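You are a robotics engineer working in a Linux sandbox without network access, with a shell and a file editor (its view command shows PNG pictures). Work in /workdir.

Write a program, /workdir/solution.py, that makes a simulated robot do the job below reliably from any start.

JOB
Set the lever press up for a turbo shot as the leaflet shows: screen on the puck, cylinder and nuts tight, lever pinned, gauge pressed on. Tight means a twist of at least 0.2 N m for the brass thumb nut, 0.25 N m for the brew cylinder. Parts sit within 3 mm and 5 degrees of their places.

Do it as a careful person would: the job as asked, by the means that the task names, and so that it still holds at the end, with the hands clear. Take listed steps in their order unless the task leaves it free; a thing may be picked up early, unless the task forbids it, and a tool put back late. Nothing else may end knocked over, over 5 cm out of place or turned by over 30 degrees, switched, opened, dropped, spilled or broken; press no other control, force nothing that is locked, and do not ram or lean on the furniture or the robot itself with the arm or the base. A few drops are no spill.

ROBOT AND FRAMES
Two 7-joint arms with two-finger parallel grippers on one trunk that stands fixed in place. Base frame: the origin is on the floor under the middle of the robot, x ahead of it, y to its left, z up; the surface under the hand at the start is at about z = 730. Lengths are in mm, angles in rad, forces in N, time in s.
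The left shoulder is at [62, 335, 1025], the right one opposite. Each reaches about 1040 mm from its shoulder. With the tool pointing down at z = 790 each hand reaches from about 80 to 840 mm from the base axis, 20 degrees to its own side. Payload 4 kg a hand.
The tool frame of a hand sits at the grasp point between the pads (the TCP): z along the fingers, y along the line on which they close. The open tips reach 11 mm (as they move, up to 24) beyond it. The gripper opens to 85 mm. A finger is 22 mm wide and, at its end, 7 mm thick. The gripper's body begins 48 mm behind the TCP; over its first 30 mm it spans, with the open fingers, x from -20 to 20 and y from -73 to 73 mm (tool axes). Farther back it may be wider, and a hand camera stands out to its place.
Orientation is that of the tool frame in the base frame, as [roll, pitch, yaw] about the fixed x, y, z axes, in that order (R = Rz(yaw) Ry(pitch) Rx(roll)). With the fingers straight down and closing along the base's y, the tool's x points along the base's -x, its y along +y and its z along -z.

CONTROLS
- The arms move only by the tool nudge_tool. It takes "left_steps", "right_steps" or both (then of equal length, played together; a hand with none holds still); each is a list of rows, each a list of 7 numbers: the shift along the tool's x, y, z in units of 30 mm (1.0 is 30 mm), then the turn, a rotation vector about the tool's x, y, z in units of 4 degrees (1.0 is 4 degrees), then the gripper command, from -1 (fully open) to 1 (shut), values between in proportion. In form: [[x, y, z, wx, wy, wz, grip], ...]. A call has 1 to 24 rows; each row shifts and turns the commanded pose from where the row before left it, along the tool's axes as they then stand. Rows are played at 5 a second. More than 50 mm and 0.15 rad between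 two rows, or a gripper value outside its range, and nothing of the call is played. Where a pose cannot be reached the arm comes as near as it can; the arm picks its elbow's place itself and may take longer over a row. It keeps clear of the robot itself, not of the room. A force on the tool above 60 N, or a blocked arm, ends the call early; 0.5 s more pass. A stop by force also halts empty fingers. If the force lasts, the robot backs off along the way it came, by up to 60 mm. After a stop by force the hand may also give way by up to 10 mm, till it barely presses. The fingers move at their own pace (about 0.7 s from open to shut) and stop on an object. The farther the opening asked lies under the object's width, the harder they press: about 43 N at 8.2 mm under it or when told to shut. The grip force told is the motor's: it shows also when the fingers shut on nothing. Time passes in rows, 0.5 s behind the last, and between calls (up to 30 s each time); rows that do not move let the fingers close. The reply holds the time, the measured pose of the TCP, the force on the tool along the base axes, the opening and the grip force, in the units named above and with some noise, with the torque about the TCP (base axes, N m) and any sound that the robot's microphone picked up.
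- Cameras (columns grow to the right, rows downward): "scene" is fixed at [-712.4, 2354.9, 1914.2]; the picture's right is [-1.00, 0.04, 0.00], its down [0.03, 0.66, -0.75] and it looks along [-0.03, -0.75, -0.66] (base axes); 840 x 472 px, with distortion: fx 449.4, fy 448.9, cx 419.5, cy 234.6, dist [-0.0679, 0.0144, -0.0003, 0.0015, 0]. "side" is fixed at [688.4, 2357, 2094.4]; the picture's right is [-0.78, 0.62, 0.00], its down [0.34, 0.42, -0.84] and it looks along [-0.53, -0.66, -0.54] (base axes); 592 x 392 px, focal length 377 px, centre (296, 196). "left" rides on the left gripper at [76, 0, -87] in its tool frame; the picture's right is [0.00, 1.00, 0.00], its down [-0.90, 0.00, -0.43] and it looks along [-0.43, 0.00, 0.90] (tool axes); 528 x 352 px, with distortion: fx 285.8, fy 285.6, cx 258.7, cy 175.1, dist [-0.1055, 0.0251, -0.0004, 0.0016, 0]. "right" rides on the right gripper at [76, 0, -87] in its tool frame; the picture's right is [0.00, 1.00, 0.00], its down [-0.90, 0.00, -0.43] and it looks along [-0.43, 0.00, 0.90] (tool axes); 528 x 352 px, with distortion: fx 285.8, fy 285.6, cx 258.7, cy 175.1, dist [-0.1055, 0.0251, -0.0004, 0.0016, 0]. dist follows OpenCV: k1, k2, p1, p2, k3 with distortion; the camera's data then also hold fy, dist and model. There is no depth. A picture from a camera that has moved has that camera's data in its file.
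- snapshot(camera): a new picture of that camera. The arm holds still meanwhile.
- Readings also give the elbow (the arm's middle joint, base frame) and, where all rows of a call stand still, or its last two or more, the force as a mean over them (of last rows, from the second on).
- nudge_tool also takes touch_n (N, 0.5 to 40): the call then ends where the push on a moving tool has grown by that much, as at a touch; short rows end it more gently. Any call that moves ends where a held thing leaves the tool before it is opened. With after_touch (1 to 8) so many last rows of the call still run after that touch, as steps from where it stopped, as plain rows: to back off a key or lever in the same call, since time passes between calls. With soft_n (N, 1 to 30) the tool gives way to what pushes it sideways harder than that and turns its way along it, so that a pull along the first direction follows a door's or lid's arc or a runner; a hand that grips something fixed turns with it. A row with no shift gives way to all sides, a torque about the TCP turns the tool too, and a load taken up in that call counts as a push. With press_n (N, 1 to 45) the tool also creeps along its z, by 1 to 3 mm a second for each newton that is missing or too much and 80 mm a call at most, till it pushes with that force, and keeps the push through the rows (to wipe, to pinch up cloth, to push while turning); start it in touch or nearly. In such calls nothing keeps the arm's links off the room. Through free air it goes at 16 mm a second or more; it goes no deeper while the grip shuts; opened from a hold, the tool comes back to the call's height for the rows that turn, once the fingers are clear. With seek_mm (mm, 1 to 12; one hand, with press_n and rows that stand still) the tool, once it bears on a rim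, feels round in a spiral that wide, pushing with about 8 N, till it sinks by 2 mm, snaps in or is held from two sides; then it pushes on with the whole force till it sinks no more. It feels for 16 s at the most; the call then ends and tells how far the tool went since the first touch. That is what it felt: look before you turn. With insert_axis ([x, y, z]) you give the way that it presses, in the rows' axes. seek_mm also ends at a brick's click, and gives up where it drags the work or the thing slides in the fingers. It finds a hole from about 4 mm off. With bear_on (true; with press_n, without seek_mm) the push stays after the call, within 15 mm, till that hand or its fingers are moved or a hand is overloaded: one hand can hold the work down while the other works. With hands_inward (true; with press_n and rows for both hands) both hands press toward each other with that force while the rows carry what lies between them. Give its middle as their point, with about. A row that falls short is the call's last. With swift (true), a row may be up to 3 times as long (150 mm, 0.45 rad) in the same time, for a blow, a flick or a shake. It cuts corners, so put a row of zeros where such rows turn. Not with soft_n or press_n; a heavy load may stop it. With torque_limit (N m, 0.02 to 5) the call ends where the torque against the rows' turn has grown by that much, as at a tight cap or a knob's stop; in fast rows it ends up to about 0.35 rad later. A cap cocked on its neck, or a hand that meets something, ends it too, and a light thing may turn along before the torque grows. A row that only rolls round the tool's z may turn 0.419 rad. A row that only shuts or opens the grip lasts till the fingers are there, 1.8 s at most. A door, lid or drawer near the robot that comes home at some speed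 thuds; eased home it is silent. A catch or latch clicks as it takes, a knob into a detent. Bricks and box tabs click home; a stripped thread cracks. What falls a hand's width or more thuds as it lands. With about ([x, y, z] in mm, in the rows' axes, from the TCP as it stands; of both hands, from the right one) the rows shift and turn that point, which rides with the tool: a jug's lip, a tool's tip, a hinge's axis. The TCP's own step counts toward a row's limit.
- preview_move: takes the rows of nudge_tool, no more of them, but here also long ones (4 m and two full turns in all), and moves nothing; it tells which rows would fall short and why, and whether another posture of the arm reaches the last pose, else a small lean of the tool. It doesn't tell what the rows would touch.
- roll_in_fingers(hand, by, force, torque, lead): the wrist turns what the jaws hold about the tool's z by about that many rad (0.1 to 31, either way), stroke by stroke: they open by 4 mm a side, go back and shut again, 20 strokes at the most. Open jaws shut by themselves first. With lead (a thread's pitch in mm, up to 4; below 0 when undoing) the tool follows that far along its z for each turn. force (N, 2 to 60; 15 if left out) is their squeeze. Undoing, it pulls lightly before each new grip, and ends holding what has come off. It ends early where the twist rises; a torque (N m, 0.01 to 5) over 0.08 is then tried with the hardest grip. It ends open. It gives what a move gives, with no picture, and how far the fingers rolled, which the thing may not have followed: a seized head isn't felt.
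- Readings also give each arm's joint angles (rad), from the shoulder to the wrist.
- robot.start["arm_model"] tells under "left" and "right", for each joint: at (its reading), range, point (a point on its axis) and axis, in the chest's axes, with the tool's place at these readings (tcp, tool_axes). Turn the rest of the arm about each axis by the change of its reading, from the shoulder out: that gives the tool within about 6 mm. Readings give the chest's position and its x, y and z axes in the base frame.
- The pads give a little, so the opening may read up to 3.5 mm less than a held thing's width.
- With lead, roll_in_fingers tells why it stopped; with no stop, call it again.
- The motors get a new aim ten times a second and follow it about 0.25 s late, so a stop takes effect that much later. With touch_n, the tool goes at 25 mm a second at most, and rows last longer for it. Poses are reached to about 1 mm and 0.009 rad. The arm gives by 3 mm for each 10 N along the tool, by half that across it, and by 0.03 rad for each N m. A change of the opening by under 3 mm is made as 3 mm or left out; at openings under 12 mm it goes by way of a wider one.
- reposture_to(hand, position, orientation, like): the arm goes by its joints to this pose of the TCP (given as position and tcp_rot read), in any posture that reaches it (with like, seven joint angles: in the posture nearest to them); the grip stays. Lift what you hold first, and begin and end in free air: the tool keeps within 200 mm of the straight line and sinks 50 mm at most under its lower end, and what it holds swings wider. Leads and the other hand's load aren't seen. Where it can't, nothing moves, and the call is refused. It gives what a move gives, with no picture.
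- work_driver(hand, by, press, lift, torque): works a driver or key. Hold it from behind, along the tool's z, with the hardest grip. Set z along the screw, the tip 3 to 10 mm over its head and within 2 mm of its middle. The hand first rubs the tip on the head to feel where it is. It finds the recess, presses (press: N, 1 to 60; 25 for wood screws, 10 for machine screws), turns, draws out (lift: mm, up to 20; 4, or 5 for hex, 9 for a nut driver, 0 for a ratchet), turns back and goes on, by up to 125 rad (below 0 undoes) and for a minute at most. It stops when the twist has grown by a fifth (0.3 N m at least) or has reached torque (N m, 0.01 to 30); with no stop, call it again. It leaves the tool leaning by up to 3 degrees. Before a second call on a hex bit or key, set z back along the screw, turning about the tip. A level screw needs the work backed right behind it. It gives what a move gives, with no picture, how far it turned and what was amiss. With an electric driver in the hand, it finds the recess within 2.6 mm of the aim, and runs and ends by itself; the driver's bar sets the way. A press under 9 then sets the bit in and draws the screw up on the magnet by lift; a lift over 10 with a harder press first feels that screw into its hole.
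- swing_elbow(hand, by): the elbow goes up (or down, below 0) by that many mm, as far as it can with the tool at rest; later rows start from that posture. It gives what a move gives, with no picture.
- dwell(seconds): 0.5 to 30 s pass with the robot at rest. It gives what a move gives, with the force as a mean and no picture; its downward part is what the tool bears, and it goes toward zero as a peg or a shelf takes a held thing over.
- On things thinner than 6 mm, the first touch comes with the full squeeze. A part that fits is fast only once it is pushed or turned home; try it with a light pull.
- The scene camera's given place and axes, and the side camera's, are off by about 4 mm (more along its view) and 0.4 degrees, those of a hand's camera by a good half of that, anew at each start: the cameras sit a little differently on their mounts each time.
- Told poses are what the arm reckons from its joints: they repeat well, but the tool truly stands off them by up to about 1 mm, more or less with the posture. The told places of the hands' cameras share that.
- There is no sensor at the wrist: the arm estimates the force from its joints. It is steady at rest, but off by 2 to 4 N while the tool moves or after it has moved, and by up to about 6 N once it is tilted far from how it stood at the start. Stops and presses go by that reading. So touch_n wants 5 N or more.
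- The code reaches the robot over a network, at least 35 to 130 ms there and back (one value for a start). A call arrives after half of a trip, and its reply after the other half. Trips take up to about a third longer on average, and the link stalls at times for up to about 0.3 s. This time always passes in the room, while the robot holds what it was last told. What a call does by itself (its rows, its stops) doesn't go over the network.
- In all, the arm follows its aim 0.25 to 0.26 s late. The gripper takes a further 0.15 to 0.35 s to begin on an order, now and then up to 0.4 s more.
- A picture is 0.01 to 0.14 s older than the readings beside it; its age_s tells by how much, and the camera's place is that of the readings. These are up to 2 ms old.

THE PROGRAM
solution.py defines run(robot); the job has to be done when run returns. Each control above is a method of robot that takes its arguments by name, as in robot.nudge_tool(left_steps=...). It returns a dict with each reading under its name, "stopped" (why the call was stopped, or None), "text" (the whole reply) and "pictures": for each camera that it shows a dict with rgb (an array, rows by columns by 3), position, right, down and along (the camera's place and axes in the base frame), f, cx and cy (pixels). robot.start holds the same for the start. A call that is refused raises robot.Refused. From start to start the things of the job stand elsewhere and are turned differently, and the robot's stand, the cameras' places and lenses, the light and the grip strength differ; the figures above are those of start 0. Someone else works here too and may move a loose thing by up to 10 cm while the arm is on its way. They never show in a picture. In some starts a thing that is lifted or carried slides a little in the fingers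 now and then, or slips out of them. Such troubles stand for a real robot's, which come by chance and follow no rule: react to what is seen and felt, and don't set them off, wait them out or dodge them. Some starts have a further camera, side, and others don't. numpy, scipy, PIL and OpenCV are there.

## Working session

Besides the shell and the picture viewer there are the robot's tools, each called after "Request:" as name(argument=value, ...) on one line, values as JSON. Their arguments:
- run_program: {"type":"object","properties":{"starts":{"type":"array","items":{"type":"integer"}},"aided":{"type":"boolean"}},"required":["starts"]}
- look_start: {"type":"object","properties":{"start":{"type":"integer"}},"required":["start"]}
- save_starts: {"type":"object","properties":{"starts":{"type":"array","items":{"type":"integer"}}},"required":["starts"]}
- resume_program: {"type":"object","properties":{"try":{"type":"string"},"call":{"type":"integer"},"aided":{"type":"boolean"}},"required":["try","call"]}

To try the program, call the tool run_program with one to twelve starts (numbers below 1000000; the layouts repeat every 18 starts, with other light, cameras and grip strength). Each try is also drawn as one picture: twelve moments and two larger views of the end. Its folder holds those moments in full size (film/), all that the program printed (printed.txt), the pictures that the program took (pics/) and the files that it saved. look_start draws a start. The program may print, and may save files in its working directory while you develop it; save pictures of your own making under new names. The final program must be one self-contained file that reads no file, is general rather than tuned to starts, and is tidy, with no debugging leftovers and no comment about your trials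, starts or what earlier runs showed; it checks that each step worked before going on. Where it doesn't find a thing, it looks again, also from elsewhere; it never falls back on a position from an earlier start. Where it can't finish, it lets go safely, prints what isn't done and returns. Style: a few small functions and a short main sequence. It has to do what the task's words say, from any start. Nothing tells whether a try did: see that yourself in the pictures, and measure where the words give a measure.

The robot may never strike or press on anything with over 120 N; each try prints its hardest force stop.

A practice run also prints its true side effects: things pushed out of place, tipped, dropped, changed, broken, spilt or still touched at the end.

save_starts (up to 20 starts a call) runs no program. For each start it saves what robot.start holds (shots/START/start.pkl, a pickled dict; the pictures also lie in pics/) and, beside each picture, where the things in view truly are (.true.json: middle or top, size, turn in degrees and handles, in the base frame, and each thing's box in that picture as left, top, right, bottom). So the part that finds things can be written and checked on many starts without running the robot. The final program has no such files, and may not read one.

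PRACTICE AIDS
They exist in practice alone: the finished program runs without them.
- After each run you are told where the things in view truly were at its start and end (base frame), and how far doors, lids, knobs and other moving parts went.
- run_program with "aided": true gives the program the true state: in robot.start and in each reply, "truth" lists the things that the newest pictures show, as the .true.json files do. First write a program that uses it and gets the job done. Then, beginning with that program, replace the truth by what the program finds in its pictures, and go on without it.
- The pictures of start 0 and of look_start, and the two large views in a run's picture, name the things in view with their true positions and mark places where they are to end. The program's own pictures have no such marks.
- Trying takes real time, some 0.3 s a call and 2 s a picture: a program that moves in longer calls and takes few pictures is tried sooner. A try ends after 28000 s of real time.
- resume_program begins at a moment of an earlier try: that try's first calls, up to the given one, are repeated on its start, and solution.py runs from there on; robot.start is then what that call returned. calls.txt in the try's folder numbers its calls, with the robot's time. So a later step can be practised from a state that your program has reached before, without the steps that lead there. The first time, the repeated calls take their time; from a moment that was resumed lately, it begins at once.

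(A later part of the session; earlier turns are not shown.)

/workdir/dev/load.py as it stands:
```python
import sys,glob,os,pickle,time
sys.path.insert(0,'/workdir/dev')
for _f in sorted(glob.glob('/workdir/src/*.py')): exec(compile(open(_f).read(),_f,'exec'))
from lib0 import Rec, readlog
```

```bash
cd /workdir; sed -n 8,45p runs/035_start42/printed.txt | cut -c1-200; cat dev/wrap.py
```

```text
 40   99 press True m=0.76 d= [-0.  -0.2  0. ] -0.1 base e=(-0.2 0.1 -0.5) y+0.3 t0/0 cpu 0.1
 42  104 advance left=0.1 xyz [ 0.3 -0.3  0.1] F [-2. -1. -0.]
 43  121 push 8 {'seek_mm': 4} moved [-1.5  0.5 -0.1]
 46  125 press True m=0.67 d= [-0.1 -0.1  0. ] -0.1 base e=(-0.4 0.0 -0.5) y+0.2 t0/0 cpu 0.2
 46  125 misfit scale 1.6mm 1.4deg m=0.78 [-1.5  0.2 -0.6] seat e=(0.2 -0.1 0.5) y+1.2 t0/0
 46  125 ===== 2 install glass pics 16 cpu 48
 50  133 plan glass left cost 0.59 lean 15 cpu 0.2
 54  139 examine glass m=0.54 d=0.6/0.0 e=(-0.1 0.1 0.0) t0/0
 58  148 took w=47.7
 59  150    STOP in row 5 (left hand): the held thing left the tool; the commanded pose is now the measured one
Trouble: the glass slipped out of the fingers.
 68  163 find 3s missing [] [('glass', 301, 327, 767, 90)]
 72  174 examine glass m=0.38 d=3.3/0.2 e=(-8.0 -7.1 0.2) t90/95
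Trouble: the fingers missed the glass.
105  224 find 39s missing [] 
105  224 plan glass right cost 3.87 lean 15 cpu 39.7
106  263    SHORT ["right hand out of reach, approached as far as the arm can: row 23 (row 23: the arm would meet the robot's body; short by 31.0 mm and 0.07 rad)"]
110  309    SHORT ["right hand out of reach, approached as far as the arm can: row 23 (row 23: the arm would meet the robot's body; short by 34.0 mm and 0.087 rad)"]
Trouble: the right hand did not arrive (None).
111  310    SHORT ['right hand out of reach, approached as far as the arm can: row 1 (row 1: the arm would meet the other arm; short by 12.0 mm and 0.035 rad)']
115  324 plan glass right cost 3.87 lean 15 cpu 0.4
116  356    SHORT ["right hand out of reach, approached as far as the arm can: row 23 (row 23: the arm would meet the robot's body; short by 31.0 mm and 0.07 rad)"]
120  400    SHORT ["right hand out of reach, approached as far as the arm can: row 23 (row 23: the arm would meet the robot's body; short by 34.0 mm and 0.087 rad)"]
Trouble: the right hand did not arrive (None).
123  416 plan glass right cost 3.87 lean 15 cpu 0.4
124  447    SHORT ["right hand out of reach, approached as far as the arm can: row 23 (row 23: the arm would meet the robot's body; short by 34.0 mm and 0.087 rad)"]
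125  449    SHORT ['right hand out of reach, approached as far as the arm can: row 1 (row 1: the arm would meet the other arm; short by 7.0 mm and 0.017 rad)']
Trouble: the right hand did not arrive (None).
128  461 plan glass right cost 3.87 lean 15 cpu 0.4
129  495    SHORT ["right hand out of reach, approached as far as the arm can: row 23 (row 23: the arm would meet the robot's body; short by 31.0 mm and 0.07 rad)"]
133  544    SHORT ["right hand out of reach, approached as far as the arm can: row 23 (row 23: the arm would meet the robot's body; short by 32.0 mm and 0.087 rad)"]
Trouble: the right hand did not arrive (None).
Not done: glass, left pillar, right pillar, bridge, left nut, left nut tight, right nut, right nut tight, room for the handle, portafilter, basket, screen, cylinder, cylinder tight, piston, lever and 
133  544 ===== 3 recover pics 35 cpu 258
"""dev wrapper: the program of src/ with logging, state dumps and resuming"""
import sys,json,os,time,pickle,traceback
sys.path.insert(0,'/workdir/dev')
import load as P
from load import np,at,apply,inv,gap,heading,tilt,raised
from aid import NAMES,CENTRE
from lib0 import Rec
P.cv2.setNumThreads(1)
S=type('S',(),{})();S.n=0;S.truth=[];S.t=0;S.pic=0;S.cell=None;S.step=0
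def log(*a): print('%3d %4.0f'%(S.n,S.t),*a,flush=True)
class Robot(Rec):
    def __getattr__(s,n):
        f=Rec.__getattr__(s,n)
        def g(**k):
            S.n+=1;r=f(**k);S.t=r.get('t',S.t)
            if n=='snapshot': S.pic+=1
            if r.get('truth'): S.truth=r['truth']
            if r.get('heard'): log('   HEARD',r['heard'])
            st=r.get('stopped')
            if st and 'as much as was asked' not in st and 'torque grew' not in st: log('   STOP',st[8:110])
            if 'short' in r.get('text',''): log('   SHORT',[l[:160] for l in r['text'].split('\n') if 'short' in l])
            return r
        return g
def err(p,pose=None):
    pose=p.pose if pose is None else pose
    if pose is None or p.kind not in CENTRE: return ''
    c=apply(pose,np.array(CENTRE[p.kind],float));T=[x for x in S.truth if NAMES.get(x['name'])==p.kind]
    if not T: return 'e=?'
    x=min(T,key=lambda x:np.linalg.norm(x['centre']-c));e=c-x['centre']
    y='' if p.kind in P.AXES and p.kind!='gauge' else ' y%+.1f'%((heading(pose)-x['yaw']+90)%180-90)
    return 'e=(%.1f %.1f %.1f)%s t%.0f/%.0f'%(*e,y,tilt(pose),x['tilt'])
def wrap(name,after=None,before=None):
    f=getattr(P,name,None)
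    if f is None: return
    def g(*a,**k):
        b=before(*a,**k) if before else None
        t=time.process_time();r=f(*a,**k);S.cpu=time.process_time()-t
        if after: after(r,b,*a,**k)
        return r
    setattr(P,name,g)
def dump(tag,*a):
    S.dumps=getattr(S,'dumps',0)+1
def state(cell):
    return dict(n=S.n,parts=[(p.kind,p.pose,p.seat,p.last_seen) for p in cell.parts],mounts=[h.mount for h in cell.hands],woods=[h.wood for h in cell.hands],
        hands=[(cell.parts.index(h.load) if h.load else None,h.hold,tuple(h.grasp) if h.grasp else None,h.width) for h in cell.hands])
def restore(cell,st):
    for h,w in zip(cell.hands,st['woods']): h.wood=w
    for p,(k,pose,seat,ls) in zip(cell.parts,st['parts']): p.pose,p.seat,p.last_seen=pose,seat,ls
    for h,m,(l,hold,g,w) in zip(cell.hands,st['mounts'],st['hands']): h.mount=m;h.load=None if l is None else cell.parts[l];h.hold=hold;h.grasp=g and P.Grasp(*g);h.width=w
def w_attempt(cell,step,*a):
    S.cell=cell;log('=====',S.step,step.__name__,*a,'pics',S.pic,'cpu %.0f'%time.process_time());pickle.dump(state(cell),open('step%02d.pkl'%S.step,'wb'));S.step+=1
wrap('attempt',before=w_attempt)
def w_look(hand):
    if S.cell: pickle.dump(state(S.cell),S.states);S.states.flush()
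wrap('look',before=w_look)
def w_find(r,b,scan,parts,things):
    log('find %.0fs'%S.cpu,'missing',[p.kind for p in parts if p.pose is None],[(p.kind,*p.frame[:3,3].round().astype(int).tolist(),round(tilt(p.pose))) for p in parts if p.pose is not None and p in b] if len(b)<5 else '')
wrap('find',w_find,lambda scan,parts,things:[p for p in parts if p.pose is None])
wrap('prepare',lambda r,b,cell,part,*a,**k:log('plan',part.kind,r.hand.side,'cost %.2f lean %.0f cpu %.1f'%(r.cost,tilt(r.placed@r.grasp.pose@P.DOWN),S.cpu)))
def w_examine(r,b,cell,hand,part,hover): log('examine',part.kind,'m=%.2f'%S.merit,'d=%.1f/%.1f'%gap(b,part.frame),err(part))
wrap('examine',w_examine,lambda cell,hand,part,hover:part.frame)
wrap('settle',lambda r,b,*a,**k:setattr(S,'merit',r))
wrap('take',lambda r,b,cell,part,plan:log('took w=%.1f'%plan.hand['opening']))
def w_load(r,b,cell,hand,views):
    d=inv(b)@hand.hold@at(*hand.load.middle);m=hand.load.middle
    log('load m=%.2f'%P.likeness([hand.load],views,cell.things(hand.load))[0],'d=',((hand.hold@at(*m))[:3,3]-(b@at(*m))[:3,3]).round(1),np.degrees(P.rotvec(hand.hold@inv(b))).round(1),err(hand.load))
wrap('refit_load',w_load,lambda cell,hand,views:hand.hold)
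def w_press(r,b,cell,views,point,mate=None):
    B=cell['base'];m=mate or B
    log('press',r,'m=%.2f'%P.likeness(cell.press(),views,cell.things(*cell.press()))[0],'d=',(B.pose-b)[:3,3].round(1),'%.1f'%((heading(B.pose)-heading(b)+180)%360-180),m.kind,err(m),'cpu %.1f'%S.cpu)
wrap('refit_press',w_press,lambda cell,*a,**k:cell['base'].pose)
def w_desc(r,b,hand,place,*a): log('advance left=%.1f'%r,'xyz',(hand.load.pose-place)[:3,3].round(1),'F',hand['force'].round(0))
wrap('advance',w_desc)
wrap('hinge_offset',lambda r,b,cell,views:log('hinge off',r[1][:3,3].round(1),np.degrees(P.rotvec(r[1])).round(1),'m=%.2f'%P.likeness([cell['lever']],views,cell.things(cell['lever']))[0],err(cell['lever'])))
def w_ph(r,b,cell):
    (lr,),(h,),(g,)=r[0];(pr,),(o,),(pg,)=r[1];H=cell['base'].pose@P.HINGE
    log('hinge','lever',h.side,g.pose[:3,3].round(),g.pose[0,0].round(1),'pin cost',pg.cost,'lean %.0f'%tilt(pr[0]@pg.pose@P.DOWN),'room %.0f'%P.room_between(h,H@g.pose,o,pr[0]@pg.pose),'cpu %.1f'%S.cpu)
wrap('plan_hinge',w_ph)
wrap('viewpoint',lambda r,b,cell,hand,*a:log('view',r,'el %.0f'%(tilt(hand.pose@hand.mount)-90)))
def w_misfit(r,b,cell,part,views,mm=0): log('misfit' if len(views)<2 else 'Off %d %s'%(len(views),mm),part.kind,'%.1fmm %.1fdeg m=%.2f'%(r[1],r[2],r[0]),((r[3]@at(*part.middle))-part.frame)[:3,3].round(1),'seat',err(part))
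wrap('misfit',w_misfit)
wrap('twist',lambda r,b,hand,*a:log('twist',r,'T',hand['ft_torque'][2],'need %.2f'%a[-1]))
def w_roll(r,b,hand,deg,**k):
    if k: S.turned=getattr(S,'turned',0)+r[0]
    if r[1]: log('roll stop after %.0f of %.0f total %.0f'%(r[0],deg,S.turned),hand['force'].round(0));S.turned=0
wrap('roll',w_roll)
wrap('set_down',lambda r,b,cell,hand,*a:log('set down',b.kind,b.frame[:3,3].round()),lambda cell,hand,*a:hand.load)
_press=P.Hand.press
def press(h,d,f,**k):
    a=h.pose;r=_press(h,d,f,**k);log('push',f,k,'moved',(h.pose-a)[:3,3].round(1));return r
P.Hand.press=press
def run(robot,resume=None,until=None):
    robot=Robot(robot);S.states=open('states.pkl','wb')
    if until: P.STEPS[:]=P.STEPS[:until]
    if not resume: return P.run(robot)
    d,k=resume;robot.start=dict(robot.start)
    robot.start['arm_model']=pickle.load(open('/workdir/shots/71/start.pkl','rb'))['arm_model']
    cell=P.Cell(robot);restore(cell,pickle.load(open(f'/workdir/runs/{d}/step{k:02d}.pkl','rb')));S.step=k
    for _,step,*a in P.STEPS[k:]:
        if not P.attempt(cell,step,*a): break
    P.attempt(cell,P.recover)
```

```bash
cd /workdir; cat src/b_solid.py src/h_search.py
```

```text
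# ---------------------------------------------------------------- solids

class Solid:
    """An upright prism over a rounded rectangle or a circle, perhaps bored or tapered."""

    def __init__(self, paint, half, corner, lo, hi, frame=None, bore=0.0, taper=0.0, edges="lsh"):
        self.paint, self.corner, self.lo, self.hi = paint, corner, lo, hi
        self.core = np.array(half, float) - corner
        self.frame = np.eye(4) if frame is None else frame
        self.local = inv(self.frame)
        self.bore, self.taper, self.edges = bore, taper, edges
        self.rim, self.outward = self.perimeter()

    def perimeter(self, spacing=2.5):
        points, normals = [], []
        arc = int(np.ceil(max(self.corner * np.pi / 2 / spacing, 3) - 0.3)) if self.corner else 0
        for quarter in range(4):
            turn = rz(90 * quarter)[:2, :2]
            a, b = self.core if quarter % 2 == 0 else self.core[::-1]
            side = int(np.ceil(2 * b / spacing - 0.3))
            for share in (np.arange(side) + 0.5) / max(side, 1):
                points.append(turn @ [a + self.corner, b * (2 * share - 1)])
                normals.append(turn[:, 0])
            for angle in (np.arange(arc) + 0.5) / max(arc, 1) * np.pi / 2:
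                normals.append(turn @ [np.cos(angle), np.sin(angle)])
                points.append(turn @ [a, b] + self.corner * normals[-1])
        return np.array(points), np.array(normals)

    def ring(self, z):
        flat = self.rim + self.outward * self.taper * (z - self.lo)
        return np.c_[flat, np.full(len(flat), z)]

    def distance(self, points):
        p = apply(self.local, points)
        u, v = np.abs(p[..., 0]) - self.core[0], np.abs(p[..., 1]) - self.core[1]
        across = np.hypot(np.maximum(u, 0), np.maximum(v, 0)) + np.minimum(np.maximum(u, v), 0)
        across -= self.corner + self.taper * (np.clip(p[..., 2], self.lo, self.hi) - self.lo)
        if self.bore:
            across = np.maximum(across, self.bore - np.hypot(p[..., 0], p[..., 1]))
        along = np.maximum(self.lo - p[..., 2], p[..., 2] - self.hi)
        outside = np.hypot(np.maximum(across, 0), np.maximum(along, 0))
        return outside + np.minimum(np.maximum(across, along), 0)

    def depth_crossed(self, points, eye):
        """How far the line of sight from each point to the eye runs inside the solid."""
        p = apply(self.local, points)
        way = apply(self.local, eye) - p + 1e-7
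        half = self.core + self.corner - 0.1
        a, b = ([*-half, self.lo + 0.1] - p) / way, ([*half, self.hi - 0.1] - p) / way
        flat = (way[:, :2] ** 2).sum(axis=1)
        nearest = -(p[:, :2] * way[:, :2]).sum(axis=1) / flat
        miss = ((p[:, :2] + nearest[:, None] * way[:, :2]) ** 2).sum(axis=1)
        outer, inner = (np.sqrt(np.maximum(radius**2 - miss, 0) / flat)
                        for radius in (np.hypot(*self.core) + self.corner - 0.1, self.bore * 1.02))
        enter = np.maximum(np.minimum(a, b).max(axis=1).clip(0), nearest - outer)
        leave = np.minimum(np.maximum(a, b).min(axis=1).clip(None, 1), nearest + outer)
        hollow = np.minimum(leave, nearest + inner) - np.maximum(enter, nearest - inner)
        return (leave - enter - hollow.clip(0)) * np.linalg.norm(way, axis=1)

    def outline(self, eye):
        """Points and directions of the low rim (l), sides (s), high rim (h) and bore, seen from eye."""
        eye = apply(self.local, eye)
        around = np.c_[-self.outward[:, 1], self.outward[:, 0], np.zeros(len(self.rim))]
        points, tangents = [np.zeros((0, 3))], [np.zeros((0, 3))]
        for mark, z in (("l", self.lo), ("h", self.hi)):
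            if mark in self.edges:
                points.append(self.ring(z))
                tangents.append(around)
            if self.bore and mark.upper() in self.edges:
                some = slice(None, None, 1 if self.bore > 10 else 2)
                points.append(np.c_[self.outward * self.bore, np.full(len(around), z)][some])
                tangents.append(around[some])
        if "s" in self.edges:
            count = int(np.ceil((self.hi - self.lo) / 2.5 - 0.3)) or 1
            z = self.lo + (self.hi - self.lo) * (np.arange(count) + 0.5) / count
            radius = self.corner + self.taper * (z - self.lo)
            radius_at_eye = self.corner + self.taper * (eye[2] - self.lo)
            for signs, turn in itertools.product(((1, 1), (1, -1), (-1, 1), (-1, -1)), (1, -1)):
                to_eye = eye[:2] - self.core * signs
                cosine = radius_at_eye / max(np.linalg.norm(to_eye), 1e-6)
                angle = np.arctan2(to_eye[1], to_eye[0]) + turn * np.arccos(np.clip(cosine, -1, 1))
                normal = np.array([np.cos(angle), np.sin(angle)])
                if abs(cosine) < 0.95 and (normal * signs >= 0).all():
                    points.append(np.c_[self.core * signs + radius[:, None] * normal, z])
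                    tangents.append(np.tile([*(normal * self.taper), 1], (count, 1)))
        return apply(self.frame, np.vstack(points)), np.vstack(tangents) @ self.frame[:3, :3].T

    def skin(self, spacing):
        """Evenly spread points of the surface, with their normals."""
        step = max(1, round(spacing / 2.5))
        rings = max(1, round((self.hi - self.lo) / spacing))
        walls = [self.lo + (self.hi - self.lo) * (i + 0.5) / rings for i in range(rings)]
        sideways = np.c_[self.outward, np.zeros(len(self.rim))]
        points = [self.ring(z)[i % step::step] for i, z in enumerate(walls)]
        normals = [sideways[i % step::step] for i in range(rings)]
        for z, up in ((self.lo, -1), (self.hi, 1)):
            half = self.core + self.corner + self.taper * (z - self.lo)
            counts = np.maximum(np.round(2 * half / spacing), 1).astype(int)
            axes = [h * ((np.arange(n) + 0.5) / n * 2 - 1) for h, n in zip(half, counts)]
            grid = np.array([(x, y, z) for x in axes[0] for y in axes[1]])
            grid = grid[self.distance(apply(self.frame, grid)) < 1e-6]
            points.append(grid)
            normals.append(np.tile([0, 0, up], (len(grid), 1)))
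        return apply(self.frame, np.vstack(points)), np.vstack(normals) @ self.frame[:3, :3].T


class Wire:
    """A line through these corners that shows as an edge, but hides nothing and is in nobody's way."""

    paint = None

    def __init__(self, *corners):
        points, tangents = [], []
        for a, b in itertools.pairwise(np.array(corners, float)):
            count = int(np.linalg.norm(b - a) / 2 + 0.7)
            points += [a + (b - a) * (i + 0.5) / count for i in range(count)]
            tangents += [unit(b - a)] * count
        self.edge = np.array(points), np.array(tangents)

    def outline(self, eye):
        return self.edge


def disc(paint, radius, lo, hi, frame=None, **more):
    return Solid(paint, (radius, radius), radius, lo, hi, frame, **more)


def block(paint, xs, ys, zs, corner=0.0, **more):
    half = (xs[1] - xs[0]) / 2, (ys[1] - ys[0]) / 2
    return Solid(paint, half, corner, *zs, at(sum(xs) / 2, sum(ys) / 2), **more)


def distance(solids, points):
    return np.min([solid.distance(points) for solid in solids], axis=0)


def hidden(solids, points, eye):
    """Which points have one of the solids between them and the eye."""
    blocked = np.zeros(len(points), bool)
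    for solid in solids:
        if solid.paint not in (None, "glass"):
            blocked |= solid.depth_crossed(points, eye) > 0.2
    return blocked


# ---------------------------------------------------------------- searching for the parts

CELL, LAYER, BOARD_Z = 3, 5, 740
FALLEN = {"bridge": [rx(75), rx(-75)], "scale": [rx(180)], "lever": [rx(90)], "pin": [rx(90)], "screen": [],
          "portafilter": [ry(90), ry(-90), ry(180)], "piston": [rx(98)], "pillar": [rx(90)], "nut": [rx(90)]}
LEANING = {"bridge": [rx(10), rx(-10)], "scale": [rx(10), rx(-10), ry(18), ry(-18)], "pin": [rx(-15), rx(15)],
           "lever": [rx(25), rx(-25), ry(6), ry(-6)], "portafilter": [rx(8), rx(-8)], "gauge": [rx(22), rx(48)], "nut": [rx(30)]}
PRESS_SEEN, SLIDE_SEEN = 0.3, 0.11
SURE = collections.defaultdict(lambda: 0.58, portafilter=0.47, pin=0.42, glass=0.45, leaflet=0.4, board=0.5)


class Scan:
    """What some views show on level planes over a stretch of the table, averaged over the views."""

    def __init__(self, views, low, high):
        self.views, self.low = views, np.array(low, float)
        self.grid = np.stack(np.meshgrid(*(np.arange(a, b, CELL, np.float32) for a, b in zip(low, high)),
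                                         indexing="ij"), axis=-1)
        self.layers, self.masks = {}, [view.open_pixels() for view in views]

    def layer(self, level):
        """The edge directions and the paints (up to 100) on the plane at this level."""
        if level not in self.layers:
            points = np.dstack([self.grid, np.full(self.grid.shape[:2], level * LAYER, np.float32)])
            sums, count = collections.defaultdict(int), 0.3
            for view, mask in zip(self.views, self.masks):
                pixels = view.project(points)
                seen = sample(mask, pixels)
                turn = doubled(unit(np.gradient(pixels, axis=0)))
                edges = sample(view.edge_map(1.6), pixels) * seen[..., None]
                sums["cos"] += 100 * (edges[..., 0] * turn[..., 0] + edges[..., 1] * turn[..., 1])
                sums["sin"] += 100 * (edges[..., 0] * turn[..., 1] - edges[..., 1] * turn[..., 0])
                for paint, image in view.paints.items():
                    sums[paint] += sample(image, pixels) * (seen * np.float32(100 / 255))
                count += seen
            self.layers[level] = {name: (total / count).clip(-127, 127).astype(np.int8) for name, total in sums.items()}
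        return self.layers[level]

    def total(self, points, names, weights):
        """The weighted sum of what shows at these points, with the points shifted to each cell."""
        terms = collections.defaultdict(float)
        for cell, name, weight in zip(np.rint(points / [CELL, CELL, LAYER]).astype(int).tolist(), names, weights):
            terms[(*cell, name)] += weight
        total = np.zeros(self.grid.shape[:2], np.float32)
        for (i, j, level, name), weight in terms.items():
            if abs(i) < total.shape[0] and abs(j) < total.shape[1]:
                here, there = ((slice(max(-k * i, 0), total.shape[0] - max(k * i, 0)),
                                slice(max(-k * j, 0), total.shape[1] - max(k * j, 0))) for k in (1, -1))
                total[here] += self.layer(level)[name][there] * np.float32(weight / 100)
        return total

    def free(self, parts):
        """Which cells have none of these loose parts over them."""
        free = np.ones(self.grid.shape[:2], np.uint8)
        for part in parts:
            if part.seat is None and part.kind not in FIXTURES:
                cells = np.rint((apply(part.pose, part.points)[:, :2] - self.low) / CELL).astype(int)
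                free[tuple(cells[((cells >= 0) & (cells < free.shape)).all(axis=1)].T)] = 0
        return cv2.erode(free, np.ones((3, 3)))

    def guesses(self, part, attitude, support, free):
        """The likeliest poses of a part that rests in this attitude at this height, with their merit."""
        centred = attitude @ at(*-part.middle)
        part.pose = resting = raised(centred, support - part.foot(centred))
        eye = np.array([0, 0, 3000.0])
        rims, tangents = part.outline(eye)
        seen = np.flatnonzero(~part.hides(rims, eye) & (np.abs(tangents[:, 2]) < 0.7))
        rims, tangents = (values[seen[::len(seen) // 70 + 1]] for values in (rims, tangents))
        patches, paints = part.patches(eye)
        seen = np.flatnonzero(~part.hides(patches, eye))
        seen = np.concatenate([own[::len(own) // 30 + 1] for paint in np.unique(paints[seen])
                               for own in [seen[paints[seen] == paint]]])
        turns = 1 if AXES.get(part.kind) == 2 and tilt(attitude) % 180 < 1 else int(np.clip(part.size / 4, 12, 72))
        for turn in map(rz, np.arange(turns) * 360 / turns):
            normals = -doubled(unit(apply(turn, tangents)[:, :2])) / len(rims)
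            edges = self.total(np.tile(apply(turn, rims), (2, 1)), ["cos"] * len(rims) + ["sin"] * len(rims),
                               normals.T.ravel())
            merit = blend(edges, self.total(apply(turn, patches[seen]), paints[seen], [1 / len(seen)] * len(seen)))
            merit *= free
            for _ in range(8 if turns == 1 else 2):
                i, j = np.unravel_index(merit.argmax(), merit.shape)
                yield float(merit[i, j]), at(*self.grid[i, j]) @ turn @ resting
                merit[max(i - 5, 0):i + 6, max(j - 5, 0):j + 6] = 0


def on_uneven_ground(part, things):
    """Whether the board's edge, a rest or another thing lies under the part, so that it may lean."""
    flat = apply(part.pose, part.points) * [1, 1, 0]
    for thing in things:
        if thing.kind == "board" and np.ptp(np.sign(thing.solids[0].distance(
                apply(inv(thing.pose), flat + [0, 0, BOARD_Z - 5])) - [[-3], [3]])):
            return True
        if thing.clearance(flat + [0, 0, BOARD_Z + 7], 4) < 2.5:
            return True
    return False


def has_room(part, things):
    """Whether no other thing is in the part's place; the board and the leaflet also face the robot."""
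    points = apply(part.pose, part.points[::len(part.points) // 80 + 1])
    if part.kind in ("board", "leaflet"):
        return part.pose[0, 1] > 0.7 and all(thing.clearance(part.pose[None, :3, 3], 15) == 15 for thing in things)
    return not any((distance(thing.solids, apply(inv(thing.pose), points)) < 1).mean() > 0.15 for thing in things
                   if thing.kind != "board" and gap(part.frame, thing.frame)[0] < (part.size + thing.size) / 2)


def lies_at_rest(part, things):
    """Whether the part neither floats nor sinks into something."""
    points = apply(part.pose, part.points)
    room = min([points[:, 2].min() - TABLE_Z] + [thing.clearance(points, 6) for thing in things])
    return (part.kind in FIXTURES or -6.5 < room < 4.5) and has_room(part, things)


def settle(part, views, things, mm, leaning=False):
    """Fits a loose part to the views, level unless they clearly show it leaning; returns its likeness."""
    views = [view for view in views if view.shows(apply(part.pose, part.points[::7]), []).mean() > 0.1]
    start, best = part.pose, (0, part.pose)
    uneven = part.kind not in FIXTURES and on_uneven_ground(part, things)
    if not leaning:
        up = np.abs(part.pose[2, :3]) > 0.8
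        spread = part.play(mm) * np.r_[np.where(up, (2 if uneven else 0.6) / mm, 1), np.where(up, 1, 1e-4)]
        fit([part], views, part.frame, spread, things)
        merit = likeness([part], views, things)[0]
        part.pose = raised(part.pose, 0 if uneven else start[2, 3] - part.pose[2, 3])
        best = (merit, part.pose) if lies_at_rest(part, things) else best
    if uneven or leaning:
        fit([part], views, part.frame, part.play(min(mm, 3.5)), things)
        merit = likeness([part], views, things)[0]
        leans = np.linalg.norm(part.pose[2, :3] - best[1][2, :3]) * part.size > 9 or part.kind == "nut"
        if (leaning or not best[0] or leans and merit > best[0] + 0.025) and lies_at_rest(part, things):
            best = merit, part.pose
    part.pose = best[1]
    return best[0]


def read_needle(gauge, views):
    """Turns the gauge's pose about its axis so that the red needle is where the leaflet has it."""
    angles = np.arange(0, 360, 2)
    rays = np.array([apply(gauge.pose @ rz(angle), np.c_[4:12, np.zeros(8), np.full(8, 22)]) for angle in angles])
    redness = sum(sample(view.image[..., 1].copy(), view.project(rays)).sum(axis=1)
                  for view in views if view.shows(rays[:, -1], []).all())
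    gauge.pose = gauge.pose @ rz(angles[np.argmax(redness)] - NEEDLE)


def best_match(scan, kind, attitudes, things, leaning=False):
    """The likeness and the pose of the best match for a kind of part, where no other thing is."""
    part, tried, best, free = Part(kind), [], (0, None), scan.free(things)
    supports = {"leaflet": [TABLE_Z], "board": [BOARD_Z], "base": [BOARD_Z]}.get(kind, [TABLE_Z, BOARD_Z, BOARD_Z + 9])
    guesses = [guess for attitude in attitudes for z in supports for guess in scan.guesses(part, attitude, z, free)]
    for merit, pose in sorted(guesses, key=lambda guess: -guess[0]):
        if len(tried) == 6 or merit < max(0.2, 0.8 * tried[0][0] if best[0] else 0):
            break
        part.pose = pose
        frame = part.frame
        if any(gap(frame, old)[0] < 8 and gap(frame, old)[1] < 35 for _, old in tried) or not has_room(part, things):
            continue
        if on_uneven_ground(part, things) if leaning else lies_at_rest(part, things) or on_uneven_ground(part, things):
            tried.append((merit, frame))
            best = max(best, (settle(part, scan.views, things, 3.5, leaning), part.pose), key=lambda pair: pair[0])
    return best


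def find(scan, parts, things):
    """Gives poses to those of the parts that the scan shows: first the plain cases, then the others."""
    for thorough in (False, True):
        for part in parts:
            if part.pose is None:
                known = [thing for thing in things if thing.pose is not None]
                matches = [best_match(scan, part.kind, [at()], known)]
                if thorough and matches[0][0] < SURE[part.kind] and part.kind not in FIXTURES:
                    matches += [best_match(scan, part.kind, FALLEN.get(part.kind, [rx(90), rx(180)]), known),
                                best_match(scan, part.kind, LEANING.get(part.kind, [rx(20)]), known, True)]
                merit, pose = max(matches, key=lambda match: match[0])
                if merit > SURE[part.kind] * (0.8 if thorough or part.kind in FIXTURES else 1):
                    part.pose = pose
                    if part.kind == "gauge":
                        read_needle(part, scan.views)
```

```bash
cd /workdir; cat src/g_view.py; cat dev/rv2.py dev/rv.py
```

```text
# ---------------------------------------------------------------- pictures

MOUNT = at(76, 0, -87.5) @ ry(-25.54) @ rz(90)
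OPPONENT = np.array([[0.58, 0.58, 0.58], [1, -1, 0], [0.55, 0.55, -1.1]], np.float32)
TONES = np.array([[1 / 3, 1 / 3, 1 / 3], [1, -1, 0], [0, 1, -1]], np.float32)
PAINTS = {"wood": ((-0.1, 0, 0), (0.3, 0.025, 0.04)), "black": ((-1, -0.11, -0.24), (0.28, 0.05, 0.09)),
          "red": ((-0.45, 0.56, -0.15), (0.3, 0.12, 0.1)), "walnut": ((-0.8, 0.22, 0.08), (0.25, 0.06, 0.09)),
          "rest": ((-0.45, 0.16, 0.12), (0.3, 0.06, 0.08)), "brass": ((-0.3, 0.08, 0.55), (0.4, 0.08, 0.17)),
          "orange": ((-0.2, 0.19, 0.33), (0.2, 0.05, 0.1)), "coffee": ((-0.7, 0.39, 0.55), (0.2, 0.06, 0.17)),
          "grey": ((0, -0.15, -0.26), (0.3, 0.03, 0.05)), "pale": ((0.3, -0.13, -0.24), (0.22, 0.025, 0.04)),
          "steel": ((0.05, -0.13, -0.24), (0.35, 0.03, 0.05)), "glass": ((0.05, -0.09, -0.17), (0.12, 0.04, 0.06)),
          "paper": ((0.3, -0.11, -0.2), (0.12, 0.03, 0.05))}


def sample(image, pixels):
    """The image's values at these places; zero outside of it."""
    flat = pixels.reshape(-1, pixels.shape[-2], 2).astype(np.float32)
    return cv2.remap(image, flat, None, cv2.INTER_LINEAR).reshape(*pixels.shape[:-1], *image.shape[2:])


def commonest(tones, guess, widths):
    """The typical tone among those that are near a guess."""
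    for _ in range(3):
        near = tones[(np.abs(tones - guess) < widths).all(axis=1)]
        guess = np.median(near, axis=0) if len(near) > len(tones) / 50 else guess
    return guess


class View:
    """A picture of a hand's camera, and how that hand stood."""

    def __init__(self, hand, picture):
        self.hand, self.picture = hand, picture
        self.tool, self.gripper = hand.pose, fingers(float(hand["opening"]))
        self.size = np.array(picture["rgb"].shape[1::-1])

    def image(self):
        return cv2.GaussianBlur(self.picture["rgb"].astype(np.float32), (0, 0), 0.6) @ OPPONENT.T

    @property
    def tones(self):
        """Each pixel's brightness and two colour ratios, as logarithms."""
        return np.log(cv2.GaussianBlur(self.picture["rgb"].astype(np.float32), (0, 0), 0.7) + 10) @ TONES.T

    def paints(self):
        """For each paint, how well each pixel (0 to 255) suits it; colours are measured against the board's."""
        tones = self.tones
        wood = commonest(tones[::3, ::3].reshape(-1, 3), self.hand.wood, (0.35, 0.03, 0.05))
        odds = {paint: np.exp(-0.5 * np.square((tones - wood - mean) / widths) @ np.ones(3, np.float32))
                for paint, (mean, widths) in zip(PAINTS, np.array(list(PAINTS.values()), np.float32))}
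        return {paint: (255 * own / (own + odds["wood"] * (paint != "wood") + 0.03)).astype(np.uint8)
                for paint, own in odds.items()}

    @property
    def camera(self):
        return self.tool @ self.hand.mount

    def project(self, points):
        lens = self.picture
        k1, k2, p1, p2, k3 = map(float, lens["dist"])
        seen = apply(inv(self.camera).astype(points.dtype), points)
        depth = np.maximum(seen[..., 2], 1)
        x, y = (seen[..., 0] / depth).clip(-2, 2), (seen[..., 1] / depth).clip(-2, 2)
        r = x * x + y * y
        gain = 1 + r * (k1 + r * (k2 + r * k3))
        return np.stack([lens["f"] * (x * gain + 2 * p1 * x * y + p2 * (r + 2 * x * x)) + lens["cx"],
                         lens["fy"] * (y * gain + p1 * (r + 2 * y * y) + 2 * p2 * x * y) + lens["cy"]], axis=-1)

    def shows(self, points, things):
        """Which points lie in the picture and are not hidden by the gripper or these things."""
        pixels, eye = self.project(points), self.camera[:3, 3]
        seen = ((pixels > 4) & (pixels < self.size - 5)).all(axis=1)
        low = seen & (pixels[:, 1] > 170)
        if low.any() and self.gripper:
            seen[low] = ~hidden(self.gripper, apply(inv(self.tool), points[low]), self.hand.mount[:3, 3])
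        for thing in things:
            if seen.any():
                seen[seen] = ~thing.hides(points[seen], eye)
        return seen

    def open_pixels(self):
        """An image that is 1 where the gripper is not in the way."""
        mask = np.ones(self.size[::-1], np.float32)
        for solid in self.gripper:
            corners = self.project(apply(self.tool, solid.skin(3)[0])).astype(np.int32)
            cv2.fillConvexPoly(mask, cv2.convexHull(corners), 0)
        return cv2.erode(mask, np.ones((7, 7)))

    def outline(self, parts, things):
        """The parts' visible edge points, and the edges' unit normals in the picture."""
        points, tangents = map(np.vstack, zip(*(part.outline(self.camera[:3, 3]) for part in parts)))
        seen = self.shows(points, things)
        points, tangents = points[seen], tangents[seen]
        along = unit(self.project(points + 0.2 * tangents) - self.project(points))
        return points, along[:, ::-1] * [-1, 1]

    def patches(self, parts, things):
        """For each paint, some visible points of the parts that have it, and how much it counts."""
        points, paints = map(np.concatenate, zip(*(part.patches(self.camera[:3, 3]) for part in parts)))
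        for paint in np.unique(paints):
            own = points[paints == paint]
            step = len(own) // 60 + 1
            own = own[::step][self.shows(own[::step], things)]
            if len(own):
                yield paint, own, np.sqrt(len(own) * step)

    def edges(self):
        """Each pixel's edge normal with its angle doubled, about 1 long on a clear edge."""
        gx, gy = (cv2.Sobel(self.image, -1, *order) / 8 for order in ((1, 0), (0, 1)))
        xx, yy, xy = (gx * gx).sum(axis=2), (gy * gy).sum(axis=2), (gx * gy).sum(axis=2)
        strongest = cv2.dilate(xx + yy, np.ones((3, 3))) + (1.5 + 0.008 * self.image[..., 0]) ** 2
        return np.dstack([xx - yy, 2 * xy]) / strongest[..., None]

    @functools.lru_cache(48)
    def edge_map(self, blur):
        return cv2.GaussianBlur(self.edges, (0, 0), blur) * float(np.hypot(1, blur / 1.2)) if blur else self.edges

    def edges_near(self, pixels, normals, reach):
        """How far along each normal the picture has an edge, and how sure that is."""
        steps = np.arange(-reach - 1, reach + 1.1, 0.5)
        across = pixels[:, None] + normals[:, None] * steps[:, None]
        along = normals[:, None, ::-1] * [1, -1]
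        profile = sum(sample(self.image, (across + k * along).clip(0, self.size - 1)) for k in (-1, 0, 1)) / 3
        slope = np.linalg.norm(profile[:, 2:] - profile[:, :-2], axis=2)
        before, here, after, steps = slope[:, :-2], slope[:, 1:-1], slope[:, 2:], steps[2:-2]
        merit = ((here > before) & (here >= after)) * np.minimum(here, 25) * np.exp(-(steps / reach) ** 2 * 1.4)
        best = np.arange(len(merit)), merit.argmax(axis=1)
        bend = np.minimum(before[best] - 2 * here[best] + after[best], -1e-6)
        offset = steps[best[1]] + (0.25 * (before[best] - after[best]) / bend).clip(-0.5, 0.5)
        return offset, (merit[best] > 0) * ((here[best] - 3) / 10).clip(0, 1)


# ---------------------------------------------------------------- fitting the shapes to pictures

def motions(frame, steps):
    """Rigid motions from rows of shifts (mm) and turns (degrees) along a frame's axes."""
    moves = np.tile(np.eye(4), (len(steps), 1, 1))
    moves[:, :3, :3] = Rotation.from_rotvec(steps[:, 3:], degrees=True).as_matrix()
    moves[:, :3, 3] = steps[:, :3]
    return frame @ moves @ inv(frame)


def moved(moves, points):
    return points @ moves[:, :3, :3].transpose(0, 2, 1) + moves[:, None, :3, 3]


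def fit_edges(parts, views, frame, spread, things=(), step=np.zeros(6), reaches=(3, 2, 2)):
    """Moves the parts as one onto the nearest edges; spread is how free they are along the frame's axes."""
    starts, spread = [inv(motions(frame, step[None])[0]) @ part.pose for part in parts], np.array(spread, float)
    for reach in reaches:
        trials = motions(frame, step + 0.01 * np.eye(6)) @ inv(motions(frame, step[None]))
        slopes, offsets, weights = [np.zeros((0, 6))], [[]], [[]]
        for view in views:
            points, normals = view.outline(parts, [*parts, *things])
            if len(points):
                pixels = view.project(points)
                offset, weight = view.edges_near(pixels, normals, reach)
                slopes.append(((view.project(moved(trials, points)) - pixels) * normals).sum(axis=2).T / 0.01)
                offsets.append(offset)
                weights.append(weight)
        slope, offset, weight = map(np.concatenate, (slopes, offsets, weights))
        change = np.zeros(6)
        for _ in range(6):
            trusted = slope.T * weight / (1 + ((offset - slope @ change) / (0.25 * reach)) ** 2) / 2
            change = np.linalg.solve(trusted @ slope + np.diag(spread**-2), trusted @ offset - step / spread**2)
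        step = step + change
        for part, start in zip(parts, starts):
            part.pose = motions(frame, step[None])[0] @ start
    return step


def doubled(directions):
    """Directions in a plane with their angles doubled, so that opposite ones are the same."""
    x, y = directions[..., 0], directions[..., 1]
    return np.stack([x * x - y * y, 2 * x * y], axis=-1).astype(np.float32)


def blend(edges, paints):
    return np.sqrt(np.maximum(edges, 0.01) * (0.1 + 0.9 * paints))


def likeness(parts, views, things=(), moves=np.eye(4)[None], blur=0):
    """How well the pictures show the parts' edges and paints (0 to 1), after each of these moves."""
    edges, paints, counts, moves = np.zeros(len(moves)), np.zeros(len(moves)), [10, 1], moves.astype(np.float32)
    for view in views:
        points, normals = view.outline(parts, [*parts, *things])
        if len(points):
            step = len(points) // 250 + 1
            found = sample(view.edge_map(blur), view.project(moved(moves, points[::step].astype(np.float32))))
            edges += step * found.reshape(len(moves), -1) @ doubled(normals[::step]).ravel()
            counts[0] += len(points)
            for paint, points, weight in view.patches(parts, [*parts, *things]):
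                found = sample(view.paints[paint], view.project(moved(moves, points.astype(np.float32))))
                paints += weight * found.mean(axis=1) / 255
                counts[1] += weight
    return blend(edges / counts[0], paints / counts[1])


def fit(parts, views, frame, spread, things=(), blurs=(3, 3, 2, 1.5, 1)):
    """Finds the parts near where they are thought to be, by trying many moves and then fitting the edges."""
    random, spread = np.random.default_rng(0), np.array(spread, float)
    starts, best, scatter = [part.pose for part in parts], np.zeros(6), np.diag(spread**2)
    for blur in blurs:
        steps = np.vstack([best, random.multivariate_normal(best, scatter, 250)])
        moves = motions(frame, steps)
        merit = likeness(parts, views, things, moves @ inv(moves[0]), blur)
        order = np.argsort(0.004 * ((steps / spread) ** 2).sum(axis=1) - merit)
        best, near = steps[order[0]], steps[order[:20]] - steps[order[0]]
        scatter = 0.7 * near.T @ near / len(near)
        for part, start in zip(parts, starts):
            part.pose = moves[order[0]] @ start
    return fit_edges(parts, views, frame, spread, things, best)
"""like rv.py for several runs: RUN/call:kinds:zoom"""
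import sys; sys.path.insert(0,'/workdir/dev')
from rv import *
ims=[]
for a in sys.argv[1:]:
    r,a=a.split('/');n,kinds,z=(a.split(':')+['',''])[:3];c,v=scene(r,int(n));T=c.things()
    ps=[p for p in T if p.kind in kinds.split(',')] if kinds else [p for p in T if p.kind not in('board','leaflet')]
    if z:
        uv=v.project(apply(ps[0].pose,ps[0].middle));r=int(z);box=(uv[0]-r,uv[1]-r*2/3,uv[0]+r,uv[1]+r*2/3)
    else: box=(0,0,528,352)
    ims.append(draw(v,ps,T,size=750 if len(sys.argv)<6 else 500,box=box))
cv2.imwrite('/workdir/v/a.png',tile(ims,1 if len(ims)==1 else 2 if len(ims)<5 else 3))
"""python3 dev/rv.py RUN call[:kinds][:zoom] ... -> v/a.png ; pictures of a wrapped run with the state (before that look) drawn in"""
import sys; sys.path.insert(0,'/workdir/dev')
from data import *
import wrap
def rundir(r): return glob.glob(f'/workdir/runs/{r}*')[0] if not r.startswith('/') else r
@functools.lru_cache(1)
def loadrun(r):
    d=rundir(r);L=readlog(d);ST={};f=open(d+'/states.pkl','rb')
    while True:
        try: s=pickle.load(f);ST[s['n']+1]=s
        except EOFError: break
    return L,ST
AM=pickle.load(open('/workdir/shots/71/start.pkl','rb'))['arm_model']
@functools.cache
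def woods(r):
    import load
    H,V=getviews(rundir(r));shots.cache_clear();f=load.fit;load.fit=lambda *a:0
    for h in H.values(): load.calibrate(h,V[:12])
    load.fit=f;return [H['left'].wood,H['right'].wood]
def scene(r,n,at_call=None):
    """cell and view of call n"""
    L,ST=loadrun(r);last=next(x for name,k,x in L[n::-1] if 'left_position' in x)
    class R: start=dict(last,arm_model=AM)
    c=Cell(R);st=ST[at_call or n]
    for p,(k,pose,seat,ls) in zip(c.parts,st['parts']): p.pose,p.seat,p.last_seen=pose,seat,ls
    for h,m,(l,hold,g,w) in zip(c.hands,st['mounts'],st['hands']): h.mount=m;h.load=None if l is None else c.parts[l];h.hold=hold;h.grasp=g and Grasp(*g);h.width=w
    for h,w in zip(c.hands,st.get('woods') or woods(r)): h.wood=w
    side=L[n][1]['camera'];h=c.hands[side=='right'];v=View(h,L[n][2]['pictures'][side]);v.name=str(n);v.truth=L[n][2].get('truth')
    return c,v
if __name__=='__main__':
    ims=[]
    for a in sys.argv[2:]:
        n,kinds,z=(a.split(':')+['',''])[:3];c,v=scene(sys.argv[1],int(n));T=c.things()
        ps=[p for p in T if p.kind in kinds.split(',')] if kinds else [p for p in T if p.kind not in('board','leaflet')]
        if z:
            uv=v.project(apply(ps[0].pose,ps[0].middle));r=int(z);box=(uv[0]-r,uv[1]-r*2/3,uv[0]+r,uv[1]+r*2/3)
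        else: box=(0,0,528,352)
        ims.append(draw(v,ps if kinds!='-' else [],T,size=750,box=box))
    cv2.imwrite('/workdir/v/a.png',tile(ims,2 if len(ims)>1 else 1))
```

```bash
cd /workdir; sed -n 54,76p runs/035_start42/calls.txt | cut -c1-140; ulimit -v 3000000; timeout 200 python3 dev/rv2.py 035_start42/63:glass:120 035_start42/65:glass:120 035_start42/70:glass:120 035_start42/72:glass:120 2>&1 | tail -3
```

```text
54 139.2 s snapshot
55 140.3 s nudge_tool
56 143.7 s nudge_tool
57 145.6 s nudge_tool
58 148.1 s nudge_tool
59 149.9 s nudge_tool
60 152.0 s nudge_tool
61 155.2 s nudge_tool
62 155.4 s snapshot
63 157.5 s nudge_tool
64 157.6 s snapshot
65 159.1 s nudge_tool
66 159.2 s snapshot
67 161.1 s nudge_tool
68 163.2 s reposture_to
69 170.5 s nudge_tool
70 170.7 s snapshot
71 173.7 s nudge_tool
72 173.9 s snapshot
73 175.0 s nudge_tool
74 177.3 s nudge_tool
75 178.2 s nudge_tool
76 179.6 s nudge_tool
    c=Cell(R);st=ST[at_call or n]
                 ~~^^^^^^^^^^^^^^
KeyError: 63
```

```bash
cd /workdir; ulimit -v 3000000; timeout 200 python3 dev/rv2.py 035_start42/64:board 035_start42/66:board 035_start42/70:glass:120 035_start42/72:glass:120 2>&1 | tail -3
```

```text
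(no output)
```

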